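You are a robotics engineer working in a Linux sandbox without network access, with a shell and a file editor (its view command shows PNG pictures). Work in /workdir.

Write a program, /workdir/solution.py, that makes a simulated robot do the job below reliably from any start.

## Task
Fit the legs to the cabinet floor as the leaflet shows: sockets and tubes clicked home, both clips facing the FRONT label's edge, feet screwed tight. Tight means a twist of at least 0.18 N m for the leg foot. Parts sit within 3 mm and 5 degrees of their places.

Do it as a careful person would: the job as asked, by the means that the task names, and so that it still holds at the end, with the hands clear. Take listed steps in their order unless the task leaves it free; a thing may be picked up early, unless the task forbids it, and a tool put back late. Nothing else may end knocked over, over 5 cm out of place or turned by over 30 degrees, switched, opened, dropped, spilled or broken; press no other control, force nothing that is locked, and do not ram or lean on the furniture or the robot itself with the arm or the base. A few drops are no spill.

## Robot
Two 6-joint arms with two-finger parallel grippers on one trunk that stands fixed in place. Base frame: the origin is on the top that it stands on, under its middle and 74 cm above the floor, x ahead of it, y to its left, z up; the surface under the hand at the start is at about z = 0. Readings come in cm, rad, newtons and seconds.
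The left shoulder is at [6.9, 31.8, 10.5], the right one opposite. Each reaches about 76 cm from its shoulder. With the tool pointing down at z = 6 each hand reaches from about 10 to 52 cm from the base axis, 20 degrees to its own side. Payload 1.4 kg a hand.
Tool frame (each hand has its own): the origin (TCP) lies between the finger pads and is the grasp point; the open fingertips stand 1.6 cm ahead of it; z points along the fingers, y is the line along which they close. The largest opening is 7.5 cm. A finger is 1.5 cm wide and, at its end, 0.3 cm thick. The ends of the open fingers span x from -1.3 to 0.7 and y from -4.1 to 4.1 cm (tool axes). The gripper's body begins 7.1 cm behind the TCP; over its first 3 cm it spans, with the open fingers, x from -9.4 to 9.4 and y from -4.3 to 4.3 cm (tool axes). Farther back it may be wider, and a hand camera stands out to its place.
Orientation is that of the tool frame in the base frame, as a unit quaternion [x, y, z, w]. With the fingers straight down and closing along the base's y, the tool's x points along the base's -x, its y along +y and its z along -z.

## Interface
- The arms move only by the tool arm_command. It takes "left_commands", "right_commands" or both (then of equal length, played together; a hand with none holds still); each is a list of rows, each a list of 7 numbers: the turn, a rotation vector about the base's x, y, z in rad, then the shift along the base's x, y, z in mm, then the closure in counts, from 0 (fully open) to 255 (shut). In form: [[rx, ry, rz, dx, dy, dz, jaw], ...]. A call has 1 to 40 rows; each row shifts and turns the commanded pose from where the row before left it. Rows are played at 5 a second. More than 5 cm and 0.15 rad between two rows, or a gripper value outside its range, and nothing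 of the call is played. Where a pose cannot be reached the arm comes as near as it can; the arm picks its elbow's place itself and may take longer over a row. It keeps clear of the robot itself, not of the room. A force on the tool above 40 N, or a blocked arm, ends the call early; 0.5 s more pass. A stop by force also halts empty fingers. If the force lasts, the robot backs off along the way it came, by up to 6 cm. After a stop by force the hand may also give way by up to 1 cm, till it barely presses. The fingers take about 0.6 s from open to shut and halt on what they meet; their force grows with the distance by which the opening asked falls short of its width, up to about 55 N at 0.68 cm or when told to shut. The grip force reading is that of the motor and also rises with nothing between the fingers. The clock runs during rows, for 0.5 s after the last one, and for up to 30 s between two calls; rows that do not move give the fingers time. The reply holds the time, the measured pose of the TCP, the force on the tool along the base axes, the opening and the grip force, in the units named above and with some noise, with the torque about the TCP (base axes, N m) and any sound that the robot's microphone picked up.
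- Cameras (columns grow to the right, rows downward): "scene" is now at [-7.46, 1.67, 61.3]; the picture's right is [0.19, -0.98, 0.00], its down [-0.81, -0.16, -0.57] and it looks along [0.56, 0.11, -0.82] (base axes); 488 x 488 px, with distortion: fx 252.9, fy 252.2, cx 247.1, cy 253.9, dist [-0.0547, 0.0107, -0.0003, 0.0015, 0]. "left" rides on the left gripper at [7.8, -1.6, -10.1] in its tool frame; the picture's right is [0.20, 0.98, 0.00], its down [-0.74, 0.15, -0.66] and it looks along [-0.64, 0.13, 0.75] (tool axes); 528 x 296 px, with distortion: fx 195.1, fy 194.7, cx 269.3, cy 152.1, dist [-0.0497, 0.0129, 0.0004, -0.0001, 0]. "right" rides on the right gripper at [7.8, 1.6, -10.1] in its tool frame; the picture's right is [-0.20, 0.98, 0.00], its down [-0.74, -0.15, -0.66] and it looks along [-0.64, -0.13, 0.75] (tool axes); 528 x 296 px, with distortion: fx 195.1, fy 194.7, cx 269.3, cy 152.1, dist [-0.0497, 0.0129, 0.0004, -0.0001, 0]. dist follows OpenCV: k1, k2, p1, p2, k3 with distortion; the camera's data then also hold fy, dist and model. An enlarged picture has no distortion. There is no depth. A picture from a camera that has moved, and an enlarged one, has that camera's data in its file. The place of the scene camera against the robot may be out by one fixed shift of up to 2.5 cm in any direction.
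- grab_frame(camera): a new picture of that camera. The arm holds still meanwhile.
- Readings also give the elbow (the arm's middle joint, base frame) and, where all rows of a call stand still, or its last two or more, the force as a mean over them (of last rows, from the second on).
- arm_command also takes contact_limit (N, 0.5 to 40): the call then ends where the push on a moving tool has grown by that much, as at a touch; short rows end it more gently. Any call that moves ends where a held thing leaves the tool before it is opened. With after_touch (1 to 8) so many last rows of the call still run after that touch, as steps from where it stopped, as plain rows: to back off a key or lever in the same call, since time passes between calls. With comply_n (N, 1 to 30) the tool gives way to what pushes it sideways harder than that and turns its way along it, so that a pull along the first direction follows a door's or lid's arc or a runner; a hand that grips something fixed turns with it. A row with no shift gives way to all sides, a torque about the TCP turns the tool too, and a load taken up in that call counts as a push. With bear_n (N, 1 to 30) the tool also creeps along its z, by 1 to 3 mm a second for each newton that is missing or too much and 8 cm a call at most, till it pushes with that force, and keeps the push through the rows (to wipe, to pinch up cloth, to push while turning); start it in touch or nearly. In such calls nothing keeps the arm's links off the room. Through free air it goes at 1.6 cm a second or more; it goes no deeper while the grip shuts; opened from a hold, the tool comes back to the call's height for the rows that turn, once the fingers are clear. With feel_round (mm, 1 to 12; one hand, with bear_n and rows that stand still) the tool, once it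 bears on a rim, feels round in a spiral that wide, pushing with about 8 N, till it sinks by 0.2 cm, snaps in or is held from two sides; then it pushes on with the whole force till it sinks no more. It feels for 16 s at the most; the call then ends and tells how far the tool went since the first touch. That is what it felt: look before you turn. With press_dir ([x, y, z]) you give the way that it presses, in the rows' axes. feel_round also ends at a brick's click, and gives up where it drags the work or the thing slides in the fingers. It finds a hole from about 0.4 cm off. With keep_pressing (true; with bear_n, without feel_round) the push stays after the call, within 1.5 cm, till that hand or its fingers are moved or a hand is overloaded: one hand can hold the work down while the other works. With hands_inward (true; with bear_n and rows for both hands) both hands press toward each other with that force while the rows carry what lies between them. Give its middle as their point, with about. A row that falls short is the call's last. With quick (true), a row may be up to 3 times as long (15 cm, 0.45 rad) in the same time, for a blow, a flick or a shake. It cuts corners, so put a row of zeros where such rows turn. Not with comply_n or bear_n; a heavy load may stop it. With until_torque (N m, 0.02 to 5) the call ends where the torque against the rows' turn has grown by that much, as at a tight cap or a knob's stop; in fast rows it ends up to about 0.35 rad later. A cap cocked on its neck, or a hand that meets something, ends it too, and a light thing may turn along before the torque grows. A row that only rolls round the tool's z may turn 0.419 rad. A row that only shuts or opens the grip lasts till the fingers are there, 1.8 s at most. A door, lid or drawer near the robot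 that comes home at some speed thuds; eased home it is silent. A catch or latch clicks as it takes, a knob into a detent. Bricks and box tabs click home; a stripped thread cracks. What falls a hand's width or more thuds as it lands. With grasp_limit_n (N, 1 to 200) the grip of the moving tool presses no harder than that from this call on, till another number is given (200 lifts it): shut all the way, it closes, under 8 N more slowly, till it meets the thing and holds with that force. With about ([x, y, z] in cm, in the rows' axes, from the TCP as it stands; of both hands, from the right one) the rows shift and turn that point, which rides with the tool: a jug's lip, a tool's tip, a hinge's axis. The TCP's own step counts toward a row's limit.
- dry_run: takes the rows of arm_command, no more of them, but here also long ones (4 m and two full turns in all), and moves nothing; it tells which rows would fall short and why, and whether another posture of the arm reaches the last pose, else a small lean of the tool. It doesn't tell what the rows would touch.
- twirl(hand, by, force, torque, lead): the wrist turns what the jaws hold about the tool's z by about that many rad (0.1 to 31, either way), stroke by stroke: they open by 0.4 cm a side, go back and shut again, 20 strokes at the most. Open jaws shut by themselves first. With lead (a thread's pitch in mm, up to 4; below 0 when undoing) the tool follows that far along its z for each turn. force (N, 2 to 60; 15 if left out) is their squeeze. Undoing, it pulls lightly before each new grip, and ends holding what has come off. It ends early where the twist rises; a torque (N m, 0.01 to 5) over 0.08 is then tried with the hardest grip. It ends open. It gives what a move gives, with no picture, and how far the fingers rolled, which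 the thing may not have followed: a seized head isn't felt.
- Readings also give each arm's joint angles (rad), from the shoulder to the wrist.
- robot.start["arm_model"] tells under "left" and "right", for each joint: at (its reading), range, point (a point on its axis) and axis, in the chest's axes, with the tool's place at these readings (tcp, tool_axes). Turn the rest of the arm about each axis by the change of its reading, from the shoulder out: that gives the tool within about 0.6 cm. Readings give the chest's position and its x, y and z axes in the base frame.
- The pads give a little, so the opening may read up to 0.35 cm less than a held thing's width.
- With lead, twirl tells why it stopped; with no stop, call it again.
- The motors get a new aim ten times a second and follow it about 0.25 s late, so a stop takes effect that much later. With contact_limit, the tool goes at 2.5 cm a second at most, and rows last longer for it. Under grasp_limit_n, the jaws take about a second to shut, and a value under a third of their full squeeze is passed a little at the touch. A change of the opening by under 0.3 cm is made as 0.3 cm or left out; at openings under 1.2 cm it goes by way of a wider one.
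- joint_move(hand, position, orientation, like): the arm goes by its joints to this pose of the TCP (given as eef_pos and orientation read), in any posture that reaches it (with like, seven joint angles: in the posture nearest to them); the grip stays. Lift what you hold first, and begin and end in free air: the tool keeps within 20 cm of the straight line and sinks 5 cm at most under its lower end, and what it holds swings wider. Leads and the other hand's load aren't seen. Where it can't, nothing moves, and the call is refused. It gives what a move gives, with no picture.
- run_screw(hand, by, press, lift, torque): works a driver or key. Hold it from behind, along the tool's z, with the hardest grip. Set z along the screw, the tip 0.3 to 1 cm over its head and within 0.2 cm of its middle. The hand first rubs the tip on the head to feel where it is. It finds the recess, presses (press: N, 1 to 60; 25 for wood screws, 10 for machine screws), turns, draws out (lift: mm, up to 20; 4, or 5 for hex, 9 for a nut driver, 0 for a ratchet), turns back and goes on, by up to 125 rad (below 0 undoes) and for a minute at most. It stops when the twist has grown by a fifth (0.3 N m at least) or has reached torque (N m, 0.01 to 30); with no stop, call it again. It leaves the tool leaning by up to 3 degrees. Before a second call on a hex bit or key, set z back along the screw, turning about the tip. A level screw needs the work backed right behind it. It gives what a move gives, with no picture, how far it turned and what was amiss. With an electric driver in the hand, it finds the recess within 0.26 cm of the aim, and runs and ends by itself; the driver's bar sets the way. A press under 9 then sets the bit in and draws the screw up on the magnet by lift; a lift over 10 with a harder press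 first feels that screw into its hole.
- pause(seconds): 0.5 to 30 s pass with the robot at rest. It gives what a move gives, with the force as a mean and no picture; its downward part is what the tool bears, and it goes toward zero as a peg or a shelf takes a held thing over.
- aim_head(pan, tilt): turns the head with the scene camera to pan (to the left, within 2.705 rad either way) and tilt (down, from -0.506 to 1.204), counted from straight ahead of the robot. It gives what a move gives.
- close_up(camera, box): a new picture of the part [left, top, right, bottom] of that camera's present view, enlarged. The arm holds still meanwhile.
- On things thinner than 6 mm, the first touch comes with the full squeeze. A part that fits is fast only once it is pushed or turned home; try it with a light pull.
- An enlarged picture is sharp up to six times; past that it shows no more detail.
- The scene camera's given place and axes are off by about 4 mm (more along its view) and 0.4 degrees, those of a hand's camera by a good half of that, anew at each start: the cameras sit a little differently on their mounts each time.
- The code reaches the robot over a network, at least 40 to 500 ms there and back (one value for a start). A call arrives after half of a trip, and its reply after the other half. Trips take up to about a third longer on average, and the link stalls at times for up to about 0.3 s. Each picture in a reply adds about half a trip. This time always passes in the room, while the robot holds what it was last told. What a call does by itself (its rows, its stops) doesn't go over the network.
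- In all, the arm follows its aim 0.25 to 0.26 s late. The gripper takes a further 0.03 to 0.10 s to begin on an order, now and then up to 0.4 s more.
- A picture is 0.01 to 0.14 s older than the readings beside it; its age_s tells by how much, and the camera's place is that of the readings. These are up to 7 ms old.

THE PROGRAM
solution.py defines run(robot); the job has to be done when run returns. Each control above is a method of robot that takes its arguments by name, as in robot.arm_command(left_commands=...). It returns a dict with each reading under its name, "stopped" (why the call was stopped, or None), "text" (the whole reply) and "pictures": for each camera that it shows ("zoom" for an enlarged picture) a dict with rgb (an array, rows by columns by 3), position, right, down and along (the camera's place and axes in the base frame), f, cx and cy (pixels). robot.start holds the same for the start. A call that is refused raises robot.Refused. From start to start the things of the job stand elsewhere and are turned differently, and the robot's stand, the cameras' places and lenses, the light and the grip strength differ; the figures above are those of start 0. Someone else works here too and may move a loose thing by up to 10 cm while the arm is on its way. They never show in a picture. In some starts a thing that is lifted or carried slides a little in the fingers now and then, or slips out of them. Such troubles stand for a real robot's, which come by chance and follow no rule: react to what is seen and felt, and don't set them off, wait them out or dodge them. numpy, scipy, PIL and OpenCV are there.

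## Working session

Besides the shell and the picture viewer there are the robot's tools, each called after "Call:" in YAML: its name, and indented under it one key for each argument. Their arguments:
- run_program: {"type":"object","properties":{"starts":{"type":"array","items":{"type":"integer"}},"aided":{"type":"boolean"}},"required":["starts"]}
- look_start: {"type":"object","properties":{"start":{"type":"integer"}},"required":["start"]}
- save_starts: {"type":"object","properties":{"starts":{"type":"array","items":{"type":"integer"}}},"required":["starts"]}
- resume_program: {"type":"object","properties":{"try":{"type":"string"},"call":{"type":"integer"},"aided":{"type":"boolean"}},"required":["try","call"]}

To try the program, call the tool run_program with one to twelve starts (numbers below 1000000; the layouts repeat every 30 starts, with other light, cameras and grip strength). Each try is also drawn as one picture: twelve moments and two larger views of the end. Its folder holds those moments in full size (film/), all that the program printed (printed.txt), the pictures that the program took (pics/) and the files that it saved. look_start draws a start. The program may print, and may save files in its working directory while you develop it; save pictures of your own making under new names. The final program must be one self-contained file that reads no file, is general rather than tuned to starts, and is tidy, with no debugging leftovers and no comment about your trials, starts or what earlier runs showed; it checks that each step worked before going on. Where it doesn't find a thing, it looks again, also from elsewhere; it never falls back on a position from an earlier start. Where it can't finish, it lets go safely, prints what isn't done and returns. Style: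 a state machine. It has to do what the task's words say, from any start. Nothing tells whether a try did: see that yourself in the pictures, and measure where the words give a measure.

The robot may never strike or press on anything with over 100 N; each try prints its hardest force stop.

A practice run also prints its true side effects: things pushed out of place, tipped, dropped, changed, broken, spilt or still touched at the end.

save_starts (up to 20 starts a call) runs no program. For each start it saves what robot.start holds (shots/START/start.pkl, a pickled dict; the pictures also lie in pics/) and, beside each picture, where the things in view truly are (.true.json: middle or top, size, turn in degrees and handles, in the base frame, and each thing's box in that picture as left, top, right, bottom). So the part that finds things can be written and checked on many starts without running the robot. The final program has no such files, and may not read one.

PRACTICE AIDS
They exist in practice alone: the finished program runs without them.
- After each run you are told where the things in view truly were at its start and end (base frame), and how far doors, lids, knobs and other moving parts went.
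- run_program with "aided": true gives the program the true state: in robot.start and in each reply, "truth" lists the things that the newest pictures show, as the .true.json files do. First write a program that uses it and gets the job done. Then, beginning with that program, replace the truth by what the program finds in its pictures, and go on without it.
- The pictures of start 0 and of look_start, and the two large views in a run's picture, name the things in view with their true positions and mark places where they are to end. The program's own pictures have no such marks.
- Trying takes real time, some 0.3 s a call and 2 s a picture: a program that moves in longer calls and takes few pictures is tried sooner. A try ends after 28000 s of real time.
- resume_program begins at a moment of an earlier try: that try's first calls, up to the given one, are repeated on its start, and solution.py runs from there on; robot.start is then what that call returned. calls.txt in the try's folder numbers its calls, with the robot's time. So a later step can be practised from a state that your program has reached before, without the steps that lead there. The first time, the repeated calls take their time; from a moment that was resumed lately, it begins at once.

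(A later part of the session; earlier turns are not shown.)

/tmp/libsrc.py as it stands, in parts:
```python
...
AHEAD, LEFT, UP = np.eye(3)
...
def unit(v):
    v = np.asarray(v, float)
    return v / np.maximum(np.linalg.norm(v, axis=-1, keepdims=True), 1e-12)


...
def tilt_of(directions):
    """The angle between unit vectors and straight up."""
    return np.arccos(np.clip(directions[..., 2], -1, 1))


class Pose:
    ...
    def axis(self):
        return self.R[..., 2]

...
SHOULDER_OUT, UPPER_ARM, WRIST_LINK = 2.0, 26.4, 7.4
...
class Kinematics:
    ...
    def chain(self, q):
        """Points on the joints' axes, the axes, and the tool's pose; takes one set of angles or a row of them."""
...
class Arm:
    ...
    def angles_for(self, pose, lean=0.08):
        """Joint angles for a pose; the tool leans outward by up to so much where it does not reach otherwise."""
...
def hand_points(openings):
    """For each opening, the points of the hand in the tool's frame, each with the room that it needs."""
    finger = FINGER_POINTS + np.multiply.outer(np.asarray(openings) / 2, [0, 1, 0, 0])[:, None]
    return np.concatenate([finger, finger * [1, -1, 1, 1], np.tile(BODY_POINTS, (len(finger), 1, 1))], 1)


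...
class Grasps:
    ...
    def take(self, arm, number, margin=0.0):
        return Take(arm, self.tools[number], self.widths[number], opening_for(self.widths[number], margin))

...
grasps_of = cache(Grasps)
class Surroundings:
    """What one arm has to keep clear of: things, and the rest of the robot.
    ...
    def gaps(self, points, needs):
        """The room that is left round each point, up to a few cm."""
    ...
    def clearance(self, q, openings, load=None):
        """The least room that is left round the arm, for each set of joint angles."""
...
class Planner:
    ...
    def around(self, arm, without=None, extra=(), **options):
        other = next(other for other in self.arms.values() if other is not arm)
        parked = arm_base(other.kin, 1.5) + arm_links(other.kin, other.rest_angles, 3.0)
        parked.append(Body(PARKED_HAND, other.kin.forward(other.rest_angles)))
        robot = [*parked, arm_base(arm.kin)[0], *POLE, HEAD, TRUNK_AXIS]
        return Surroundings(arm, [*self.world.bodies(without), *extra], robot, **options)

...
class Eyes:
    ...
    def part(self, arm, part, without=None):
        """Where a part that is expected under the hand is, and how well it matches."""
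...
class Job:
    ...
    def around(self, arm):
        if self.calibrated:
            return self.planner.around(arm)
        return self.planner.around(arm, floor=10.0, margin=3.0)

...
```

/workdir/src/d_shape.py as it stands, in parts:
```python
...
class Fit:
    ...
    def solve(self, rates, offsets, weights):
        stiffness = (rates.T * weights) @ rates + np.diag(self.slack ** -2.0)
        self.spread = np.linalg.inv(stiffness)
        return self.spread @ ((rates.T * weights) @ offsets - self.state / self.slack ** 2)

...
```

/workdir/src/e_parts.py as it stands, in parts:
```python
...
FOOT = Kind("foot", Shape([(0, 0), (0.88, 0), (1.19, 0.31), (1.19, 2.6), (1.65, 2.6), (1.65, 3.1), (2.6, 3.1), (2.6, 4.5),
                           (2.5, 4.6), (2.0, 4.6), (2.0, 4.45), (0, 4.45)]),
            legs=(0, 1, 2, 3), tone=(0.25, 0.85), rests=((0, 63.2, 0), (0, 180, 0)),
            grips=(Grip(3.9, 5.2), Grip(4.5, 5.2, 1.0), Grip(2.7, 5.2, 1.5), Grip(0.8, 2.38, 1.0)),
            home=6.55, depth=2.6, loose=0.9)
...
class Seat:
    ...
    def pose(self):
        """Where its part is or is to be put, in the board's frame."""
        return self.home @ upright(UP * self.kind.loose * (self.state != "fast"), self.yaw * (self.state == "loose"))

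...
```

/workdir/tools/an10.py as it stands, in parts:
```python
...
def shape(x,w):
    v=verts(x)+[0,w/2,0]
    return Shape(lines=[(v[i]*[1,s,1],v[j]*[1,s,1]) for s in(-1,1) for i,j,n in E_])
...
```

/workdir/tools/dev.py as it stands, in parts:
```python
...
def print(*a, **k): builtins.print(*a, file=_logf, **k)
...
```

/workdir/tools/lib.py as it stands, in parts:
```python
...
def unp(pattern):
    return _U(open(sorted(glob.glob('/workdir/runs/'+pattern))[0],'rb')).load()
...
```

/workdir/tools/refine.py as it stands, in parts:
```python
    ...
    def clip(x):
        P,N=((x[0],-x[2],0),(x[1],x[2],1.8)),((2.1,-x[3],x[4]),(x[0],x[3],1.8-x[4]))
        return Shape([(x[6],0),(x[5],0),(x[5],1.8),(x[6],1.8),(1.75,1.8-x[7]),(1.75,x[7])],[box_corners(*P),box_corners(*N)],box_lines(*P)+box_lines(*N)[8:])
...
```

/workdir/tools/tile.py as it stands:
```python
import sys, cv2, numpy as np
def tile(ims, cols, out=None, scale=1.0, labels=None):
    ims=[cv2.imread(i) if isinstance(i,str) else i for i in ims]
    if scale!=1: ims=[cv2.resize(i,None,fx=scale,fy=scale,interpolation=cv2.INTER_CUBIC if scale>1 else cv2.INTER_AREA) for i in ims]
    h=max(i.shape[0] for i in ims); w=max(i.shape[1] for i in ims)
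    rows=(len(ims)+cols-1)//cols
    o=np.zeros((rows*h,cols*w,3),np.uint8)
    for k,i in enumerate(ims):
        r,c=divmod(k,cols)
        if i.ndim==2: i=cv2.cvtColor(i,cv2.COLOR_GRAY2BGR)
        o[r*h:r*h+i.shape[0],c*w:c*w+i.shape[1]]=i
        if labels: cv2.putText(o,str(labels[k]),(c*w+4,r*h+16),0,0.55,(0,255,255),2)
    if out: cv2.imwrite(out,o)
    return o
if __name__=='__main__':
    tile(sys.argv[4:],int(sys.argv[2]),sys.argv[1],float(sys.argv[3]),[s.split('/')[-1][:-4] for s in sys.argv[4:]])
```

```bash
cd /workdir; sed -n '385,440p' runs/041_start69/log.txt | grep -v '^ *\(board\|add\)' | cut -c1-220 | grep -v truth; grep truth runs/041_start69/log.txt | sed -n '4p;5p;6p' | sed 's/(.socket[^)]*), //g;s/(.tube[^)]*), //g' | cut -c1-400; sed -n '196,216p' runs/041_start76/log.txt | cut -c1-200 | grep -v truth; grep truth runs/041_start76/log.txt | sed -n '2p;3p' | cut -c1-700
```

```text
      ~ resync after follow 7 658 [ 0.01 -0.05 -0.11  0.16 -0.    0.01]
      ~ 660 1155.6 arm_command None right hand out of reach, approached as far as the arm can: row 1 (row 1: the arm would meet the robot's body; short by 4.2 cm and 0.017 rad)
      ~ resync after follow 1 660 [ 0.01 -0.06 -0.11  0.17 -0.    0.01]
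      ~ 662 1157.4 arm_command None right hand out of reach, approached as far as the arm can: row 1 (row 1: the arm would meet the robot's body; short by 4.0 cm and 0.017 rad)
      ~ resync after follow 1 662 [ 0.01 -0.06 -0.11  0.17 -0.    0.01]
     settle [ 1.9  0.6 38.   0.2 -0.   0.3]
      ~ 664 1159.3 arm_command None right hand out of reach, approached as far as the arm can: row 1 (row 1: the arm would meet the robot's body; short by 4.5 cm and 0.017 rad)
      ~ resync after follow 1 664 [ 0.01 -0.07 -0.12  0.19 -0.    0.01]
      ~ 666 1161.1 arm_command None right hand out of reach, approached as far as the arm can: row 1 (row 1: the arm would meet the robot's body; short by 4.4 cm and 0.017 rad)
      ~ resync after follow 1 666 [ 0.01 -0.07 -0.12  0.19 -0.    0.01]
      ~ 668 1163.0 arm_command None right hand out of reach, approached as far as the arm can: row 1 (row 1: the arm would meet the robot's body; short by 4.4 cm and 0.017 rad)
      ~ resync after follow 1 668 [ 0.01 -0.07 -0.12  0.19 -0.    0.01]
     settle [ 1.8  1.1 41.7  0.3  0.   0.3]
Setback: the right hand did not get down to the foot
[668] t=1163 RECOVER 
[671] t=1167 SURVEY 
[694] t=1187 TAKE_STOCK 
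      [('foot', 13.8, -38.6, 0, 0.66)] cpu 15.7
[694] t=1187 PICK right the front right foot at [ 13.8 -38.6   2.3] tilt 0 grasp 28 w5.2 tool 28 stand None
     part m0.66 n301 [-8.1 -1.9 -0.5 -0.1  0.4 -0. ] (1) f086
      ~ 699 1213.0 arm_command None right hand out of reach, approached as far as the arm can: row 3 (row 3: the arm would meet the robot's body; short by 0.6 cm and 0.0 rad)
      ~ resync after follow 6 699 [ 0.01 -0.06 -0.1   0.17 -0.   -0.  ]
      ~ 701 1214.9 arm_command None right hand out of reach, approached as far as the arm can: row 1 (row 1: the arm would meet the robot's body; short by 4.1 cm and 0.017 rad)
      ~ resync after follow 1 701 [ 0.01 -0.07 -0.1   0.18 -0.01  0.  ]
      ~ 703 1216.7 arm_command None right hand out of reach, approached as far as the arm can: row 1 (row 1: the arm would meet the robot's body; short by 3.9 cm and 0.017 rad)
      ~ resync after follow 1 703 [ 0.01 -0.07 -0.1   0.17 -0.01  0.  ]
     settle [ 1.7 -0.9 38.4  0.1 -0.3  0.2]
      ~ 705 1218.5 arm_command None right hand out of reach, approached as far as the arm can: row 1 (row 1: the arm would meet the robot's body; short by 4.4 cm and 0.017 rad)
      ~ resync after follow 1 705 [ 0.01 -0.08 -0.11  0.19 -0.01  0.  ]
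      ~ 707 1220.4 arm_command None right hand out of reach, approached as far as the arm can: row 1 (row 1: the arm would meet the robot's body; short by 4.3 cm and 0.017 rad)
      ~ resync after follow 1 707 [ 0.01 -0.08 -0.11  0.19 -0.01  0.  ]
      ~ 709 1222.2 arm_command None right hand out of reach, approached as far as the arm can: row 1 (row 1: the arm would meet the robot's body; short by 4.4 cm and 0.017 rad)
      ~ resync after follow 1 709 [ 0.01 -0.08 -0.11  0.19 -0.01  0.  ]
     settle [ 1.9 -0.7 41.8  0.  -0.3  0.3]
Setback: the right hand did not get down to the foot
[709] t=1222 RECOVER 
[712] t=1226 SURVEY 
[735] t=1246 TAKE_STOCK 
      [('foot', 13.8, -38.6, 0, 0.64)] cpu 16.3
[735] t=1246 PICK right the front right foot at [ 13.8 -38.6   2.3] tilt 0 grasp 28 w5.2 tool 28 stand None
     part m0.68 n285 [-5.6 -3.5  0.1 -0.   0.1 -0. ] (1) f087
      ~ resync after follow 7 740 [-0.01 -0.04 -0.06  0.11 -0.04 -0.03]
      ~ 743 1276.2 arm_command stopped in row 2 (right hand): the force on the tool passed its limit at 43 N (the readings are from after the stop); the commanded pose is now the measured one stopped in row 2 (right hand
Setback: the right arm was stopped: stopped in row 2 (right hand): the force on the tool passed its limit at 43 N (the readings are from after the stop); the commanded pose is now the measured one
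[743] t=1276 RECOVER 
[746] t=1280 SURVEY 
[769] t=1301 TAKE_STOCK 
      [('foot', 13.8, -38.6, 0, 0.65)] cpu 14.9
[769] t=1301 PICK right the front right foot at [ 13.8 -38.6   2.3] tilt 0 grasp 20 w5.2 tool 20 stand None
     part m0.66 n294 [-8.1 -2.1 -0.8 -0.1  0.5 -0. ] (1) f088
      truth [('floor', 32.0, -13.8, 1.1, 0), ('clip', 23.6, -28.3, 7.7, 0), ('clip', 23.8, 0.7, 7.7, 0), ('foot', 13.7, -38.9, 2.3, 0), ('foot', 24.6, 0.7, 10.9, 0), ('foot', 40.1, 0.6, 10.9, 0), ('foot', 39.8, -28.4, 10.9, 0)]
      truth [('floor', 32.0, -13.8, 1.1, 0), ('clip', 23.6, -28.3, 7.7, 0), ('clip', 23.8, 0.7, 7.7, 0), ('foot', 13.7, -38.9, 2.3, 0), ('foot', 24.6, 0.7, 10.9, 0), ('foot', 40.1, 0.6, 10.9, 0), ('foot', 39.8, -28.4, 10.9, 0)]
      truth [('floor', 32.0, -13.8, 1.1, 0), ('clip', 23.6, -28.3, 7.7, 0), ('clip', 23.8, 0.7, 7.7, 0), ('foot', 13.7, -38.9, 2.3, 0), ('foot', 24.6, 0.7, 10.9, 0), ('foot', 40.1, 0.6, 10.9, 0), ('foot', 39.8, -28.4, 10.9, 0)]
     exert (0.0,) [ 0.4 -0.1  0.4  0.  -0.2  0.1] F[-1.4, -0.5, 0.2] M[0.0, 0.0, -0.02] w3.27
[398] t=716 PICK right the front right tube at [ 24.  -18.    4.1] tilt 84 grasp 36 w3.4 tool 48 stand None
     part m0.80 n276 [-1.5  3.3 -1.1  0.2  0.3  0.9] (1) f048
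      ~ resync after follow 6 401 [ 0.   -0.01 -0.    0.04  0.02  0.01]
     settle [ 0.8 -4.4  9.9 -1.4 -0.8  0. ]
     settle [ 1.4 -5.8 13.3 -2.8 -1.5  0.7]
Setback: the right hand did not get down to the tube
[407] t=730 RECOVER 
[409] t=733 SURVEY 
[432] t=756 TAKE_STOCK 
     board [ 28.13 -18.93   2.  ] -0.011 leaflet [ 45.82 -18.21   0.  ] holder [ 30.46 -58.26   2.2 ]
      [('clip', 37.1, 9.8, 0, 0.85), ('clip', 50.7, 12.0, 0, 0.82), ('tube', 24.1, -17.9, 84, 0.77), ('foot', 52.5, -49.2, 0, 0.67), ('foot', 51.1, -58.4, 0, 0.64), ('foot', 41.3, -71.2, 0, 0.63), ('f
[432] t=756 PICK right the front right tube at [ 24.1 -17.9   4.1] tilt 84 grasp 36 w3.4 tool 48 stand None
     part m0.80 n280 [-1.4  1.6 -0.4  0.2  0.3  0.1] (1) f049
      ~ resync after follow 6 437 [ 0.01 -0.02 -0.    0.05  0.    0.  ]
     settle [-0.4 -4.9  8.4 -1.6 -0.4  0.1]
     settle [-0.3 -6.4 12.  -2.6 -0.8  0.5]
Setback: the right hand did not get down to the tube
[443] t=797 RECOVER 
      truth [('floor', 27.0, -19.0, 1.1, 0), ('clip', 35.5, 9.9, 0.9, 0), ('clip', 49.1, 12.2, 0.9, 0), ('socket', 13.7, 11.6, 1.9, 0), ('tube', 15.8, -45.5, 4.4, 0), ('foot', 51.7, -49.2, 2.3, 0), ('tube', 22.9, -46.1, 4.4, 0), ('foot', 17.5, -66.3, 2.3, 0), ('socket', 24.0, 8.2, 1.9, 0), ('tube', 32.9, -46.8, 2.1, 84), ('foot', 50.5, -58.5, 2.3, 0), ('socket', 35.0, -4.5, 3.0, 0), ('tube', 41.7, -49.2, 4.4, 0), ('foot', 40.8, -71.5, 2.3, 0), ('leaflet', 54.0, -18.3, 13.3, 0)]
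      truth [('floor', 27.0, -19.0, 1.1, 0), ('clip', 35.5, 9.9, 0.9, 0), ('clip', 49.1, 12.2, 0.9, 0), ('socket', 35.0, -33.5, 3.0, 0), ('tube', 35.0, -4.5, 6.8, 0), ('foot', 51.7, -49.2, 2.3, 0), ('socket', 19.5, -33.5, 3.0, 0), ('tube', 19.5, -4.5, 6.8, 0), ('foot', 17.5, -66.3, 2.3, 0), ('socket', 19.5, -4.5, 3.0, 0), ('tube', 22.9, -18.0, 4.1, 84), ('foot', 50.5, -58.5, 2.3, 0), ('socket', 35.0, -4.5, 3.0, 0), ('tube', 35.0, -33.5, 6.8, 0), ('foot', 40.8, -71.5, 2.3, 0), ('leaflet', 54.0, -18.3, 13.3, 0)]
```

```bash
cd /workdir; grep -n 'PICK.*foot\|SHIFT' runs/040_start39/log.txt runs/041_start69/log.txt | cut -c1-190; grep -A1 'TAKE_STOCK' runs/040_start39/log.txt | head -3; grep -A2 'TAKE_STOCK' runs/040_start39/log.txt | tail -1 | cut -c1-600; sed -n '376,386p' runs/041_start69/log.txt | cut -c1-200; sed -n '440,470p' runs/041_start69/log.txt | grep -v 'truth\|board' | cut -c1-200; ls runs/041_start69/film
```

```text
runs/040_start39/log.txt:205:[316] t=561 PICK right the back left foot at [ 45.5 -62.5   2.3] tilt 0 grasp 28 w5.2 tool 28 stand None
runs/040_start39/log.txt:251:[395] t=726 PICK right the front left foot at [ 44.8 -52.2   2.3] tilt 0 grasp 20 w5.2 tool 20 stand None
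runs/040_start39/log.txt:287:[452] t=855 PICK right the back right foot at [ 26.4 -57.8   3.3] tilt 0 grasp 10 w5.2 tool 10 stand None
runs/040_start39/log.txt:321:[505] t=981 PICK right the front right foot at [ 14.  -38.8   2.3] tilt 0 grasp 20 w5.2 tool 20 stand None
runs/040_start39/log.txt:324:[510] t=988 PICK right the front right foot at [ 15.3 -47.5   2. ] tilt 63 grasp 75 w5.2 tool 12 stand [ 31.78 -19.03   2.92]
runs/040_start39/log.txt:334:[529] t=1035 PICK right the front right foot at [ 30. -18.   4.] tilt 63 grasp 28 w5.2 tool 35 stand None
runs/041_start69/log.txt:238:[406] t=660 PICK right the back left foot at [ 45.4 -62.3   2.3] tilt 0 grasp 28 w5.2 tool 28 stand None
runs/041_start69/log.txt:286:[492] t=822 PICK right the front left foot at [ 45.  -52.    2.3] tilt 0 grasp 20 w5.2 tool 20 stand None
runs/041_start69/log.txt:301:[530] t=871 PICK right the front left foot at [ 26.3 -57.6   3.3] tilt 0 grasp 20 w5.2 tool 20 stand None
runs/041_start69/log.txt:335:[585] t=1004 PICK right the back right foot at [ 44.4 -25.8   4. ] tilt 63 grasp 36 w5.2 tool 29 stand None
runs/041_start69/log.txt:382:[655] t=1145 PICK right the front right foot at [ 13.8 -38.6   2.3] tilt 0 grasp 20 w5.2 tool 20 stand None
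runs/041_start69/log.txt:405:[694] t=1187 PICK right the front right foot at [ 13.8 -38.6   2.3] tilt 0 grasp 28 w5.2 tool 28 stand None
runs/041_start69/log.txt:428:[735] t=1246 PICK right the front right foot at [ 13.8 -38.6   2.3] tilt 0 grasp 28 w5.2 tool 28 stand None
runs/041_start69/log.txt:439:[769] t=1301 PICK right the front right foot at [ 13.8 -38.6   2.3] tilt 0 grasp 20 w5.2 tool 20 stand None
runs/041_start69/log.txt:462:[810] t=1360 PICK right the front right foot at [ 13.8 -38.6   2.3] tilt 0 grasp 28 w5.2 tool 28 stand None
runs/041_start69/log.txt:473:[844] t=1410 PICK right the front right foot at [ 13.8 -38.6   2.3] tilt 0 grasp 28 w5.2 tool 28 stand None
runs/041_start69/log.txt:496:[885] t=1470 PICK right the front right foot at [ 13.8 -38.6   2.3] tilt 0 grasp 28 w5.2 tool 28 stand None
[61] t=94 TAKE_STOCK 
     board [ 32.58 -14.41   2.  ] -0.022 leaflet [ 49.89 -13.28   0.  ] holder [ 31.62 -54.08   2.2 ]
      [('clip', 46.5, 13.4, 0, 0.85), ('tube', 26.1, -42.1, 0, 0.79), ('clip', 56.8, 18.2, 0, 0.78), ('tube', 49.3, -41.0, 0, 0.77), ('tube', 32.3, -41.7, 0, 0.77), ('tube', 38.9, -41.3, 0, 0.76), ('socket', 23.5, 13.7, 0, 0.72), ('socket', 35.9, 14.4, 0, 0.72), ('socket', 25.8, 29.4, 0, 0.72), ('socket', 35.4, 27.8, 0, 0.71), ('foot', 44.8, -52.2, 0, 0.64), ('foot', 14.0, -38.8, 0, 0.63), ('foot', 45.5, -62.5, 0, 0.63), ('foot', 26.4, -57.8, 0, 0.58)] cpu 27.7
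     grip F[0.1, 0.7, 0.7] M[-0.18, 0.07, -0.02] w5.19
     exert (6.0, 0.95) [ 0.8 -0.6 -0.7 -0.3  0.1 -2.5] F[0.6, -0.5, 5.3] M[0.1, -0.03, 0.36] w5.19
     exert (6.0, 0.95) [-0.5 -0.1 -0.4 -0.1  0.3 -1.9] F[-2.3, -0.1, 5.0] M[0.16, -0.21, 0.55] w5.19
     exert (0.0,) [ 0.3  0.2  1.1  0.1 -0.2  0.2] F[1.1, -0.2, 1.4] M[-0.03, 0.0, 0.07] w5.19
     site m0.78 n574 [-0.1 -2.3  0.3 -0.4 -0.1 -0.2] (1) f083 o0.98/130
     seated m0.73 n357 [ 0.2 -0.1  0.2  0.1  0.  -0. ] (3) f084
[655] t=1145 PICK right the front right foot at [ 13.8 -38.6   2.3] tilt 0 grasp 20 w5.2 tool 20 stand None
     part m0.66 n298 [-8.5 -2.2 -0.3 -0.1  0.4 -0. ] (1) f085
      ~ 658 1153.8 arm_command None right hand out of reach, approached as far as the arm can: row 4 (row 4: the arm would meet the robot's body; short by 0.6 cm and 0.0 rad)
      ~ resync after follow 7 658 [ 0.01 -0.05 -0.11  0.16 -0.    0.01]
      ~ 660 1155.6 arm_command None right hand out of reach, approached as far as the arm can: row 1 (row 1: the arm would meet the robot's body; short by 4.2 cm and 0.017 rad)
     part m0.66 n294 [-8.1 -2.1 -0.8 -0.1  0.5 -0. ] (1) f088
      ~ 774 1326.1 arm_command None right hand out of reach, approached as far as the arm can: row 4 (row 4: the arm would meet the robot's body; short by 0.6 cm and 0.0 rad)
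      ~ resync after follow 7 774 [ 0.01 -0.04 -0.12  0.17 -0.01  0.01]
      ~ 776 1327.9 arm_command None right hand out of reach, approached as far as the arm can: row 1 (row 1: the arm would meet the robot's body; short by 4.2 cm and 0.017 rad)
      ~ resync after follow 1 776 [ 0.01 -0.04 -0.12  0.17 -0.01  0.01]
      ~ 778 1330.0 arm_command None right hand out of reach, approached as far as the arm can: row 1 (row 1: the arm would meet the robot's body; short by 4.3 cm and 0.017 rad)
      ~ resync after follow 1 778 [ 0.02 -0.04 -0.12  0.17 -0.01  0.01]
     settle [ 3.6 -0.  38.3  0.7 -0.1  0.2]
      ~ 780 1331.8 arm_command None right hand out of reach, approached as far as the arm can: row 1 (row 1: the arm would meet the robot's body; short by 4.5 cm and 0.017 rad)
      ~ resync after follow 1 780 [ 0.02 -0.05 -0.13  0.2  -0.01  0.01]
      ~ 782 1333.6 arm_command None right hand out of reach, approached as far as the arm can: row 1 (row 1: the arm would meet the robot's body; short by 4.5 cm and 0.017 rad)
      ~ resync after follow 1 782 [ 0.02 -0.05 -0.13  0.2  -0.01  0.01]
      ~ 784 1335.4 arm_command None right hand out of reach, approached as far as the arm can: row 1 (row 1: the arm would meet the robot's body; short by 4.6 cm and 0.017 rad)
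      ~ resync after follow 1 784 [ 0.02 -0.05 -0.13  0.2  -0.01  0.01]
     settle [ 3.6 -0.  42.3  0.7 -0.1  0.2]
Setback: the right hand did not get down to the foot
[784] t=1335 RECOVER 
[787] t=1340 SURVEY 
[810] t=1360 TAKE_STOCK 
      [('foot', 13.8, -38.6, 0, 0.66)] cpu 13.0
[810] t=1360 PICK right the front right foot at [ 13.8 -38.6   2.3] tilt 0 grasp 28 w5.2 tool 28 stand None
     part m0.66 n285 [-5.2 -2.9 -0.   0.   0.   0. ] (1) f089
      ~ resync after follow 6 815 [-0.01 -0.03 -0.06  0.12 -0.02 -0.04]
      ~ 818 1385.8 arm_command stopped in row 2 (right hand): the force on the tool passed its limit at 44 N (the readings are from after the stop); the commanded pose is now the measured one stopped 
Setback: the right arm was stopped: stopped in row 2 (right hand): the force on the tool passed its limit at 44 N (the readings are from after the stop); the commanded pose is now the measured one
[818] t=1386 RECOVER 
[821] t=1390 SURVEY 
[844] t=1410 TAKE_STOCK 
00_0s.png
01_1463s.png
02_1713s.png
03_1775s.png
04_1833s.png
05_1859s.png
06_1884s.png
07_1922s.png
08_1951s.png
09_1958s.png
10_1978s.png
11_1983s.png
```

```bash
cd /workdir/tools; cat > t31.py <<'E'
from lib import *
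import glob
for run,ns in (('041_start69',[655,694,735,769,810,844,885]),('040_start39',[505])):
  for n in ns:
    name,j=unp(f'{run}/s{n:04d}.pkl'); a=j.take.arm; T=j.part.pose@j.take.tool; q=a.angles_for(T)
    P,ax,tool=a.kin.chain(q); S=j.planner.around(a,j.part,[j.part])
    print(run,n,'q',q.round(2),'wrist',P[4].round(1),'r %.1f'%np.hypot(*(P[4]-a.kin.base)[:2]),'knuckle',P[3].round(1),'tool z',T.axis.round(2),'x',T.R[:,0].round(2),'open %.1f'%j.take.opening,'clear',S.clearance(q[None],j.take.opening).round(2),'motor',S.clearance((q-a.offsets)[None],j.take.opening).round(2))
print(a.kin.base,np.degrees(a.offsets))
E
python3 t31.py; sed -n '494,505p' ../runs/041_start69/log.txt | cut -c1-200; cd ../runs/041_start69; python3 -c "
import cv2,numpy as np
a=[cv2.imread(f) for f in ['f085_part.png','f086_part.png','f087_part.png','f089_part.png']]
b=cv2.imread('film/01_1463s.png'); print(b.shape)
top=np.hstack(a); b=cv2.resize(b,(top.shape[1],int(b.shape[0]*top.shape[1]/b.shape[1])))
cv2.imwrite('/tmp/v.png',np.vstack([top,b]))"
```

```text
041_start69 655 q [-1.28 -0.14  2.42  1.16 -0.18  0.53] wrist [ 11.4 -47.9  18.1] r 18.7 knuckle [ 12.  -50.   25.2] tool z [ 0.09  0.33 -0.94] x [0.24 0.91 0.34] open 7.2 clear [-0.37] motor [-0.56]
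041_start69 694 q [-1.33  0.01  2.37  1.2  -0.23  0.45] wrist [ 10.9 -49.7  16.6] r 20.3 knuckle [ 11.6 -52.7  23.3] tool z [ 0.12  0.45 -0.88] x [0.23 0.85 0.47] open 7.2 clear [-0.53] motor [-0.7]
041_start69 735 q [-0.29 -0.03  2.38  1.22  0.25 -0.5 ] wrist [ 24.9 -35.7  17.2] r 19.7 knuckle [ 27.8 -36.5  24. ] tool z [-0.45 -0.12 -0.88] x [-0.85 -0.23  0.47] open 7.2 clear [-0.51] motor [-0.7]
041_start69 769 q [-1.28 -0.14  2.42  1.16 -0.18  0.52] wrist [ 11.3 -47.9  18.1] r 18.7 knuckle [ 12.  -50.   25.2] tool z [ 0.09  0.33 -0.94] x [0.24 0.91 0.34] open 7.2 clear [-0.39] motor [-0.58]
041_start69 810 q [-0.29 -0.03  2.38  1.22  0.25 -0.5 ] wrist [ 24.9 -35.7  17.2] r 19.7 knuckle [ 27.8 -36.5  24. ] tool z [-0.45 -0.12 -0.88] x [-0.85 -0.23  0.47] open 7.2 clear [-0.51] motor [-0.7]
041_start69 844 q [-1.33  0.01  2.37  1.2  -0.23  0.45] wrist [ 10.8 -49.7  16.6] r 20.3 knuckle [ 11.6 -52.7  23.3] tool z [ 0.12  0.45 -0.88] x [0.23 0.85 0.47] open 7.2 clear [-0.54] motor [-0.71]
041_start69 885 q [-0.29 -0.03  2.38  1.22  0.25 -0.5 ] wrist [ 24.9 -35.7  17.2] r 19.7 knuckle [ 27.8 -36.5  24. ] tool z [-0.45 -0.12 -0.88] x [-0.85 -0.23  0.47] open 7.2 clear [-0.5] motor [-0.69]
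040_start39 505 q [-1.27 -0.13  2.41  1.16 -0.18  0.53] wrist [ 11.5 -48.   18.1] r 18.9 knuckle [ 12.2 -50.1  25.2] tool z [ 0.09  0.33 -0.94] x [0.24 0.91 0.34] open 7.2 clear [-0.19] motor [-0.41]
[  6.   -30.    10.49] [-1.677  0.059 -0.008  0.372 -1.354  0.546]
     board [ 32.28 -14.25   2.  ] -0.026 leaflet [ 49.82 -13.23   0.  ] holder [ 31.34 -53.91   2.2 ]
      [('foot', 13.8, -38.6, 0, 0.65)] cpu 13.0
[885] t=1470 PICK right the front right foot at [ 13.8 -38.6   2.3] tilt 0 grasp 28 w5.2 tool 28 stand None
     part m0.67 n285 [-4.8 -2.9 -0.   0.  -0.   0. ] (1) f091
     settle [-1.1  0.6  1.9  0.   0.2  0.1]
     settle [-0.6  0.2 -0.9  0.   0.1  0.1]
     grip F[0.9, 2.2, 4.0] M[0.07, -0.09, -0.02] w5.25
[893] t=1497 CARRY 
[894] t=1504 ALIGN 
     held m0.57 n360 [-0.1 -0.5 -1.5 -0.1  1.4 -0. ] (2) f092
     site m0.76 n774 [-3.4  1.9 -0.7 -0.1  0.7  0. ] (1) f093 o0.94/200
[898] t=1508 INSERT true off [ 1. -1. 58.] thought [-0.3  0.9 35.9] yaw -31.0
(400, 640, 3)
```

View /tmp/v.png

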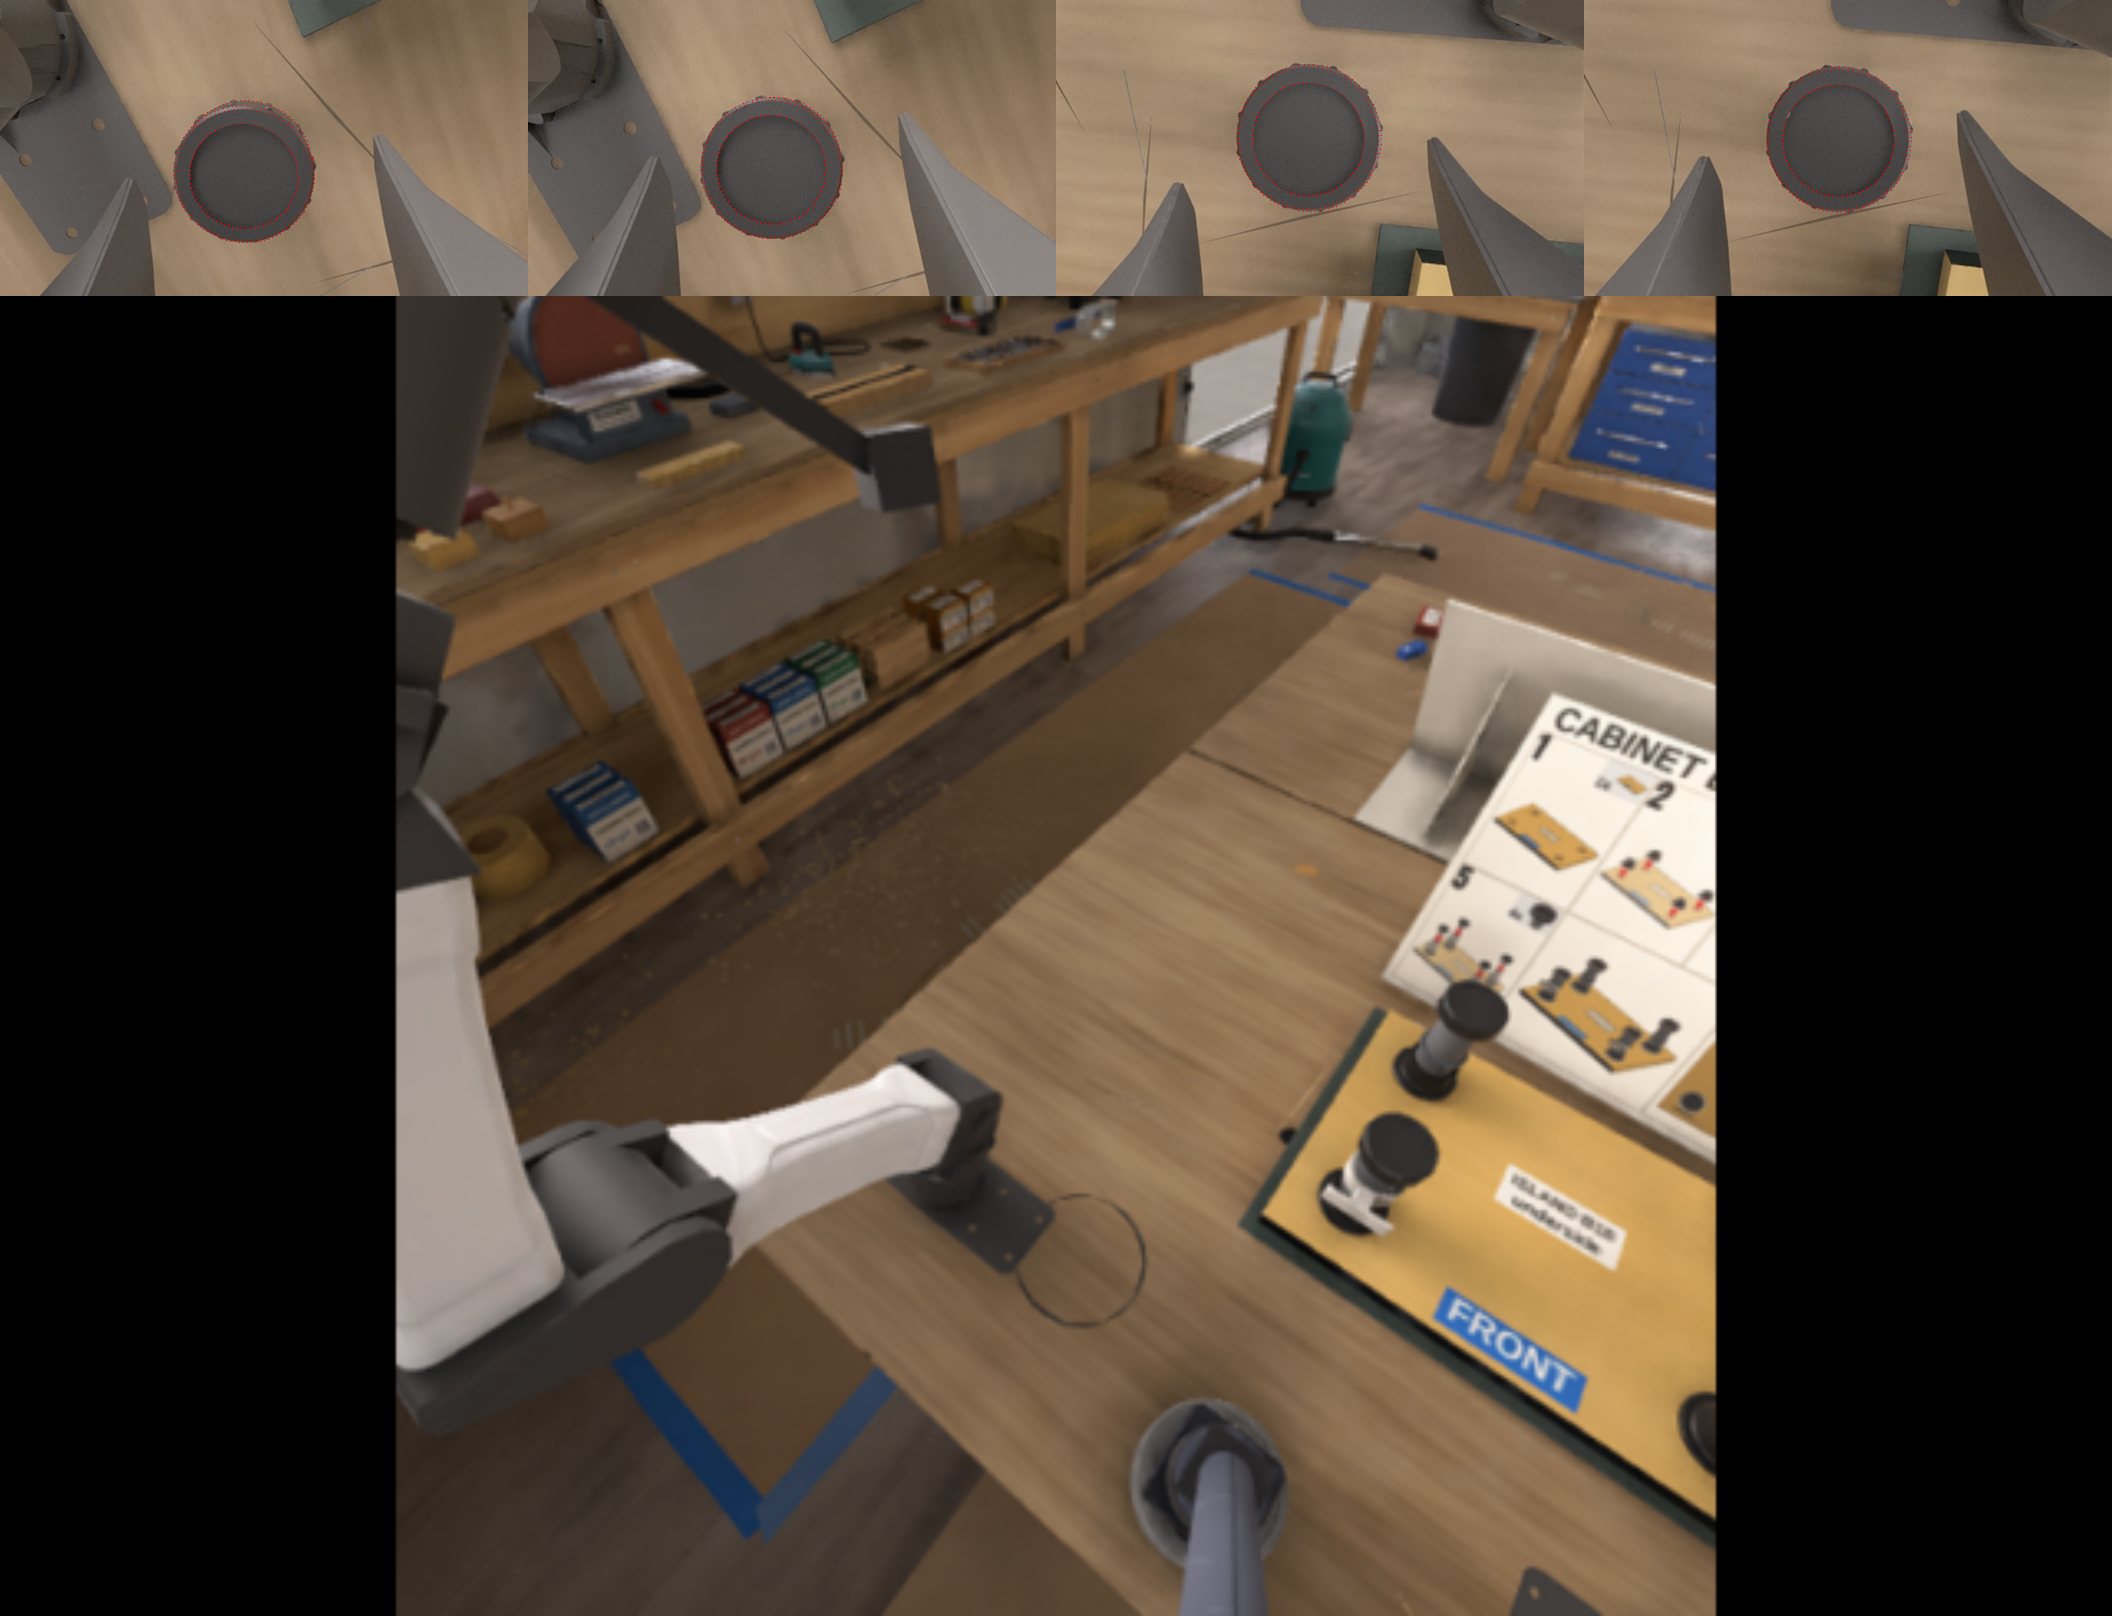

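```bash
cd /workdir/tools; cat > t32.py <<'E'
from lib import *
name,j=unp('041_start69/s0655.pkl'); a=j.take.arm; part=j.part; G=grasps_of(FOOT); T=part.pose@G.tools
print(a.kin.low,a.kin.high)
S=j.planner.around(a,part,[part]); S0=Surroundings(a,floor=-99)
lean=tilt_of(-T.axis); rows=[]
def parts(q,op):
    out={}
    joints,_,tools=a.kin.chain(q[None]); base,shoulder,elbow,knuckle,wrist=(joints[:,k,None] for k in range(5))
    hand=hand_points([op]); points,needs=tools(hand[...,:3]),hand[...,3]; root,upper=base*[1,1,0],unit(elbow-shoulder)
    along=np.clip(((points-shoulder)*upper).sum(-1,keepdims=True),0,UPPER_ARM)
    u=(np.linalg.norm(points-shoulder-along*upper,axis=-1)-5.9-needs+.5)[0]; b=(np.linalg.norm(points-root-UP*np.clip(points[...,2:],0,11),axis=-1)-5.2-needs+.5)[0]
    th=S.gaps(points[0],needs[0])
    return 'upper %.1f %s base %.1f %s things %.1f %s'%(u.min(),hand[0,u.argmin(),:3].round(0),b.min(),hand[0,b.argmin(),:3].round(0),th.min(),hand[0,th.argmin(),:3].round(0))
for k in np.nonzero(lean<0.95)[0]:
    qs=[a.solve(T.R[k][None],T.p[k][None]+UP*h) for h in (0,2.5,5)]; room=min(x[1][0] for x in qs)
    if room>-0.05:
        q=np.vstack([x[0] for x in qs]); c=S.clearance(q,7.2); rows.append((c.min(),k,room,q[0],c,q[c.argmin()]))
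for c,k,room,q,cs,qm in sorted(rows,key=lambda r:-r[0])[:16]: print('%.2f'%c,'lean %d h %.1f'%(np.degrees(lean[k]),G.tools.p[k,2]),'room %.2f'%room,q.round(2),parts(qm,7.2))
E
python3 t32.py; ls; grep -n "038" *.py | head
```

```text
[-2.583 -1.536  0.035 -1.536 -1.536 -2.059] [3.019 2.059 3.054 1.536 1.536 2.059]
-0.44 lean 20 h 4.0 room 0.15 [-1.28 -0.14  2.42  1.16 -0.18  0.53] upper -0.4 [ 1. -6. -3.] base 2.2 [ 1. -6. -3.] things 0.7 [-1.  4.  2.]
-0.45 lean 28 h 4.6 room 0.09 [-1.33 -0.01  2.36  1.23 -0.23  0.45] upper -0.4 [  8.  -1. -10.] base 2.4 [ 1. -5. -1.] things 0.6 [-1.  4. -1.]
-0.48 lean 20 h 4.6 room 0.12 [-1.28 -0.15  2.4   1.19 -0.18  0.53] upper -0.5 [ 1. -6. -3.] base 2.2 [ 1. -6. -3.] things 1.0 [-1.  4.  2.]
-0.52 lean 28 h 4.0 room 0.11 [-1.33  0.01  2.37  1.2  -0.23  0.45] upper -0.5 [  8.  -1. -10.] base 2.4 [ 1. -5. -1.] things 0.6 [-1. -4. -1.]
-0.54 lean 20 h 2.8 room 0.20 [-1.28 -0.11  2.45  1.1  -0.18  0.53] upper -0.5 [  8.  -1. -10.] base 2.2 [  8.  -1. -10.] things 0.3 [-1. -4.  2.]
-0.56 lean 27 h 4.6 room 0.09 [-0.29 -0.03  2.38  1.22  0.25 -0.5 ] upper -0.6 [ 1.  6. -3.] base 2.1 [ 1.  5. -2.] things -0.2 [-9.  4. -7.]
-0.58 lean 36 h 4.6 room 0.04 [-1.37  0.13  2.31  1.27 -0.27  0.39] upper -0.6 [  8.  -1. -10.] base 2.4 [ 1. -4.  0.] things 0.6 [-1.  4. -1.]
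-0.61 lean 36 h 4.0 room 0.07 [-1.37  0.15  2.32  1.24 -0.27  0.39] upper -0.6 [  8.  -1. -10.] base 2.4 [ 1. -4.  0.] things 0.6 [-1.  4. -1.]
-0.63 lean 28 h 2.8 room 0.16 [-1.33  0.04  2.4   1.14 -0.23  0.45] upper -0.6 [  8.  -1. -10.] base 2.4 [ 1. -5. -1.] things 0.4 [-1. -4.  2.]
-0.65 lean 36 h 2.8 room 0.12 [-1.37  0.18  2.34  1.19 -0.27  0.39] upper -0.6 [  8.  -1. -10.] base 2.4 [ 1. -4.  0.] things 0.5 [ 1.  4. -2.]
-0.68 lean 44 h 4.1 room 0.03 [-1.39  0.29  2.28  1.3  -0.3   0.33] upper -0.7 [  8.  -1. -10.] base 2.5 [ 1. -4.  2.] things 0.6 [-1. -4. -1.]
-0.68 lean 43 h 4.7 room 0.02 [-0.22  0.25  2.3   1.3   0.33 -0.36] upper -0.4 [  8.   1. -10.] base 2.3 [1. 4. 0.] things -0.7 [ -9.   4. -10.]
-0.68 lean 44 h 2.9 room 0.08 [-1.39  0.32  2.29  1.24 -0.3   0.33] upper -0.7 [  8.  -1. -10.] base 2.5 [ 1. -4.  2.] things 0.6 [-1.  4.  0.]
-0.68 lean 44 h 4.7 room 0.00 [-1.39  0.27  2.27  1.32 -0.3   0.33] upper -0.7 [  8.  -1. -10.] base 2.5 [ 1. -4.  2.] things 0.6 [-1.  4. -1.]
-0.71 lean 44 h 2.9 room 0.12 [-1.54  0.26  2.37  1.19 -0.37  0.42] upper -0.7 [ 1. -6. -3.] base 1.9 [ 1. -5. -2.] things 1.8 [-1.  4.  0.]
-0.73 lean 35 h 4.0 room 0.08 [-0.25  0.12  2.35  1.23  0.29 -0.43] upper -0.3 [  8.   1. -10.] base 2.2 [ 1.  5. -1.] things -0.7 [ -9.   4. -10.]
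_a.py
an1.py
an10.py
an11.py
an12.py
an13.py
an14.py
an15.py
an16.py
an17.py
an18.py
an2.py
an20.py
an3.py
an4.py
an5.py
an6.py
an7.py
an8.py
an9.py
dev.py
e1.py
e2.py
e3.py
e4.py
e5.py
exp_base.py
kin0.py
lib.py
mc.py
mk.sh
reach.py
refine.py
show.py
sub.py
sum.py
surv.py
t12.py
t13.py
t14.py
t15.py
t16.py
t17.py
t18.py
t19.py
t20.py
t21.py
t22.py
t23.py
t24.py
t25.py
t26.py
t27.py
t28.py
t29.py
t30.py
t31.py
t32.py
tfind.py
tile.py
tplan.py
truth.py
tsite.py
an13.py:4:D=pickle.load(open('../runs/038_start1/dry.pkl','rb'))
t19.py:3:for f in ('036_start16/s0090.pkl','036_start31/s0389.pkl','036_start7/s0085.pkl','036_start9/s0402.pkl'):
```

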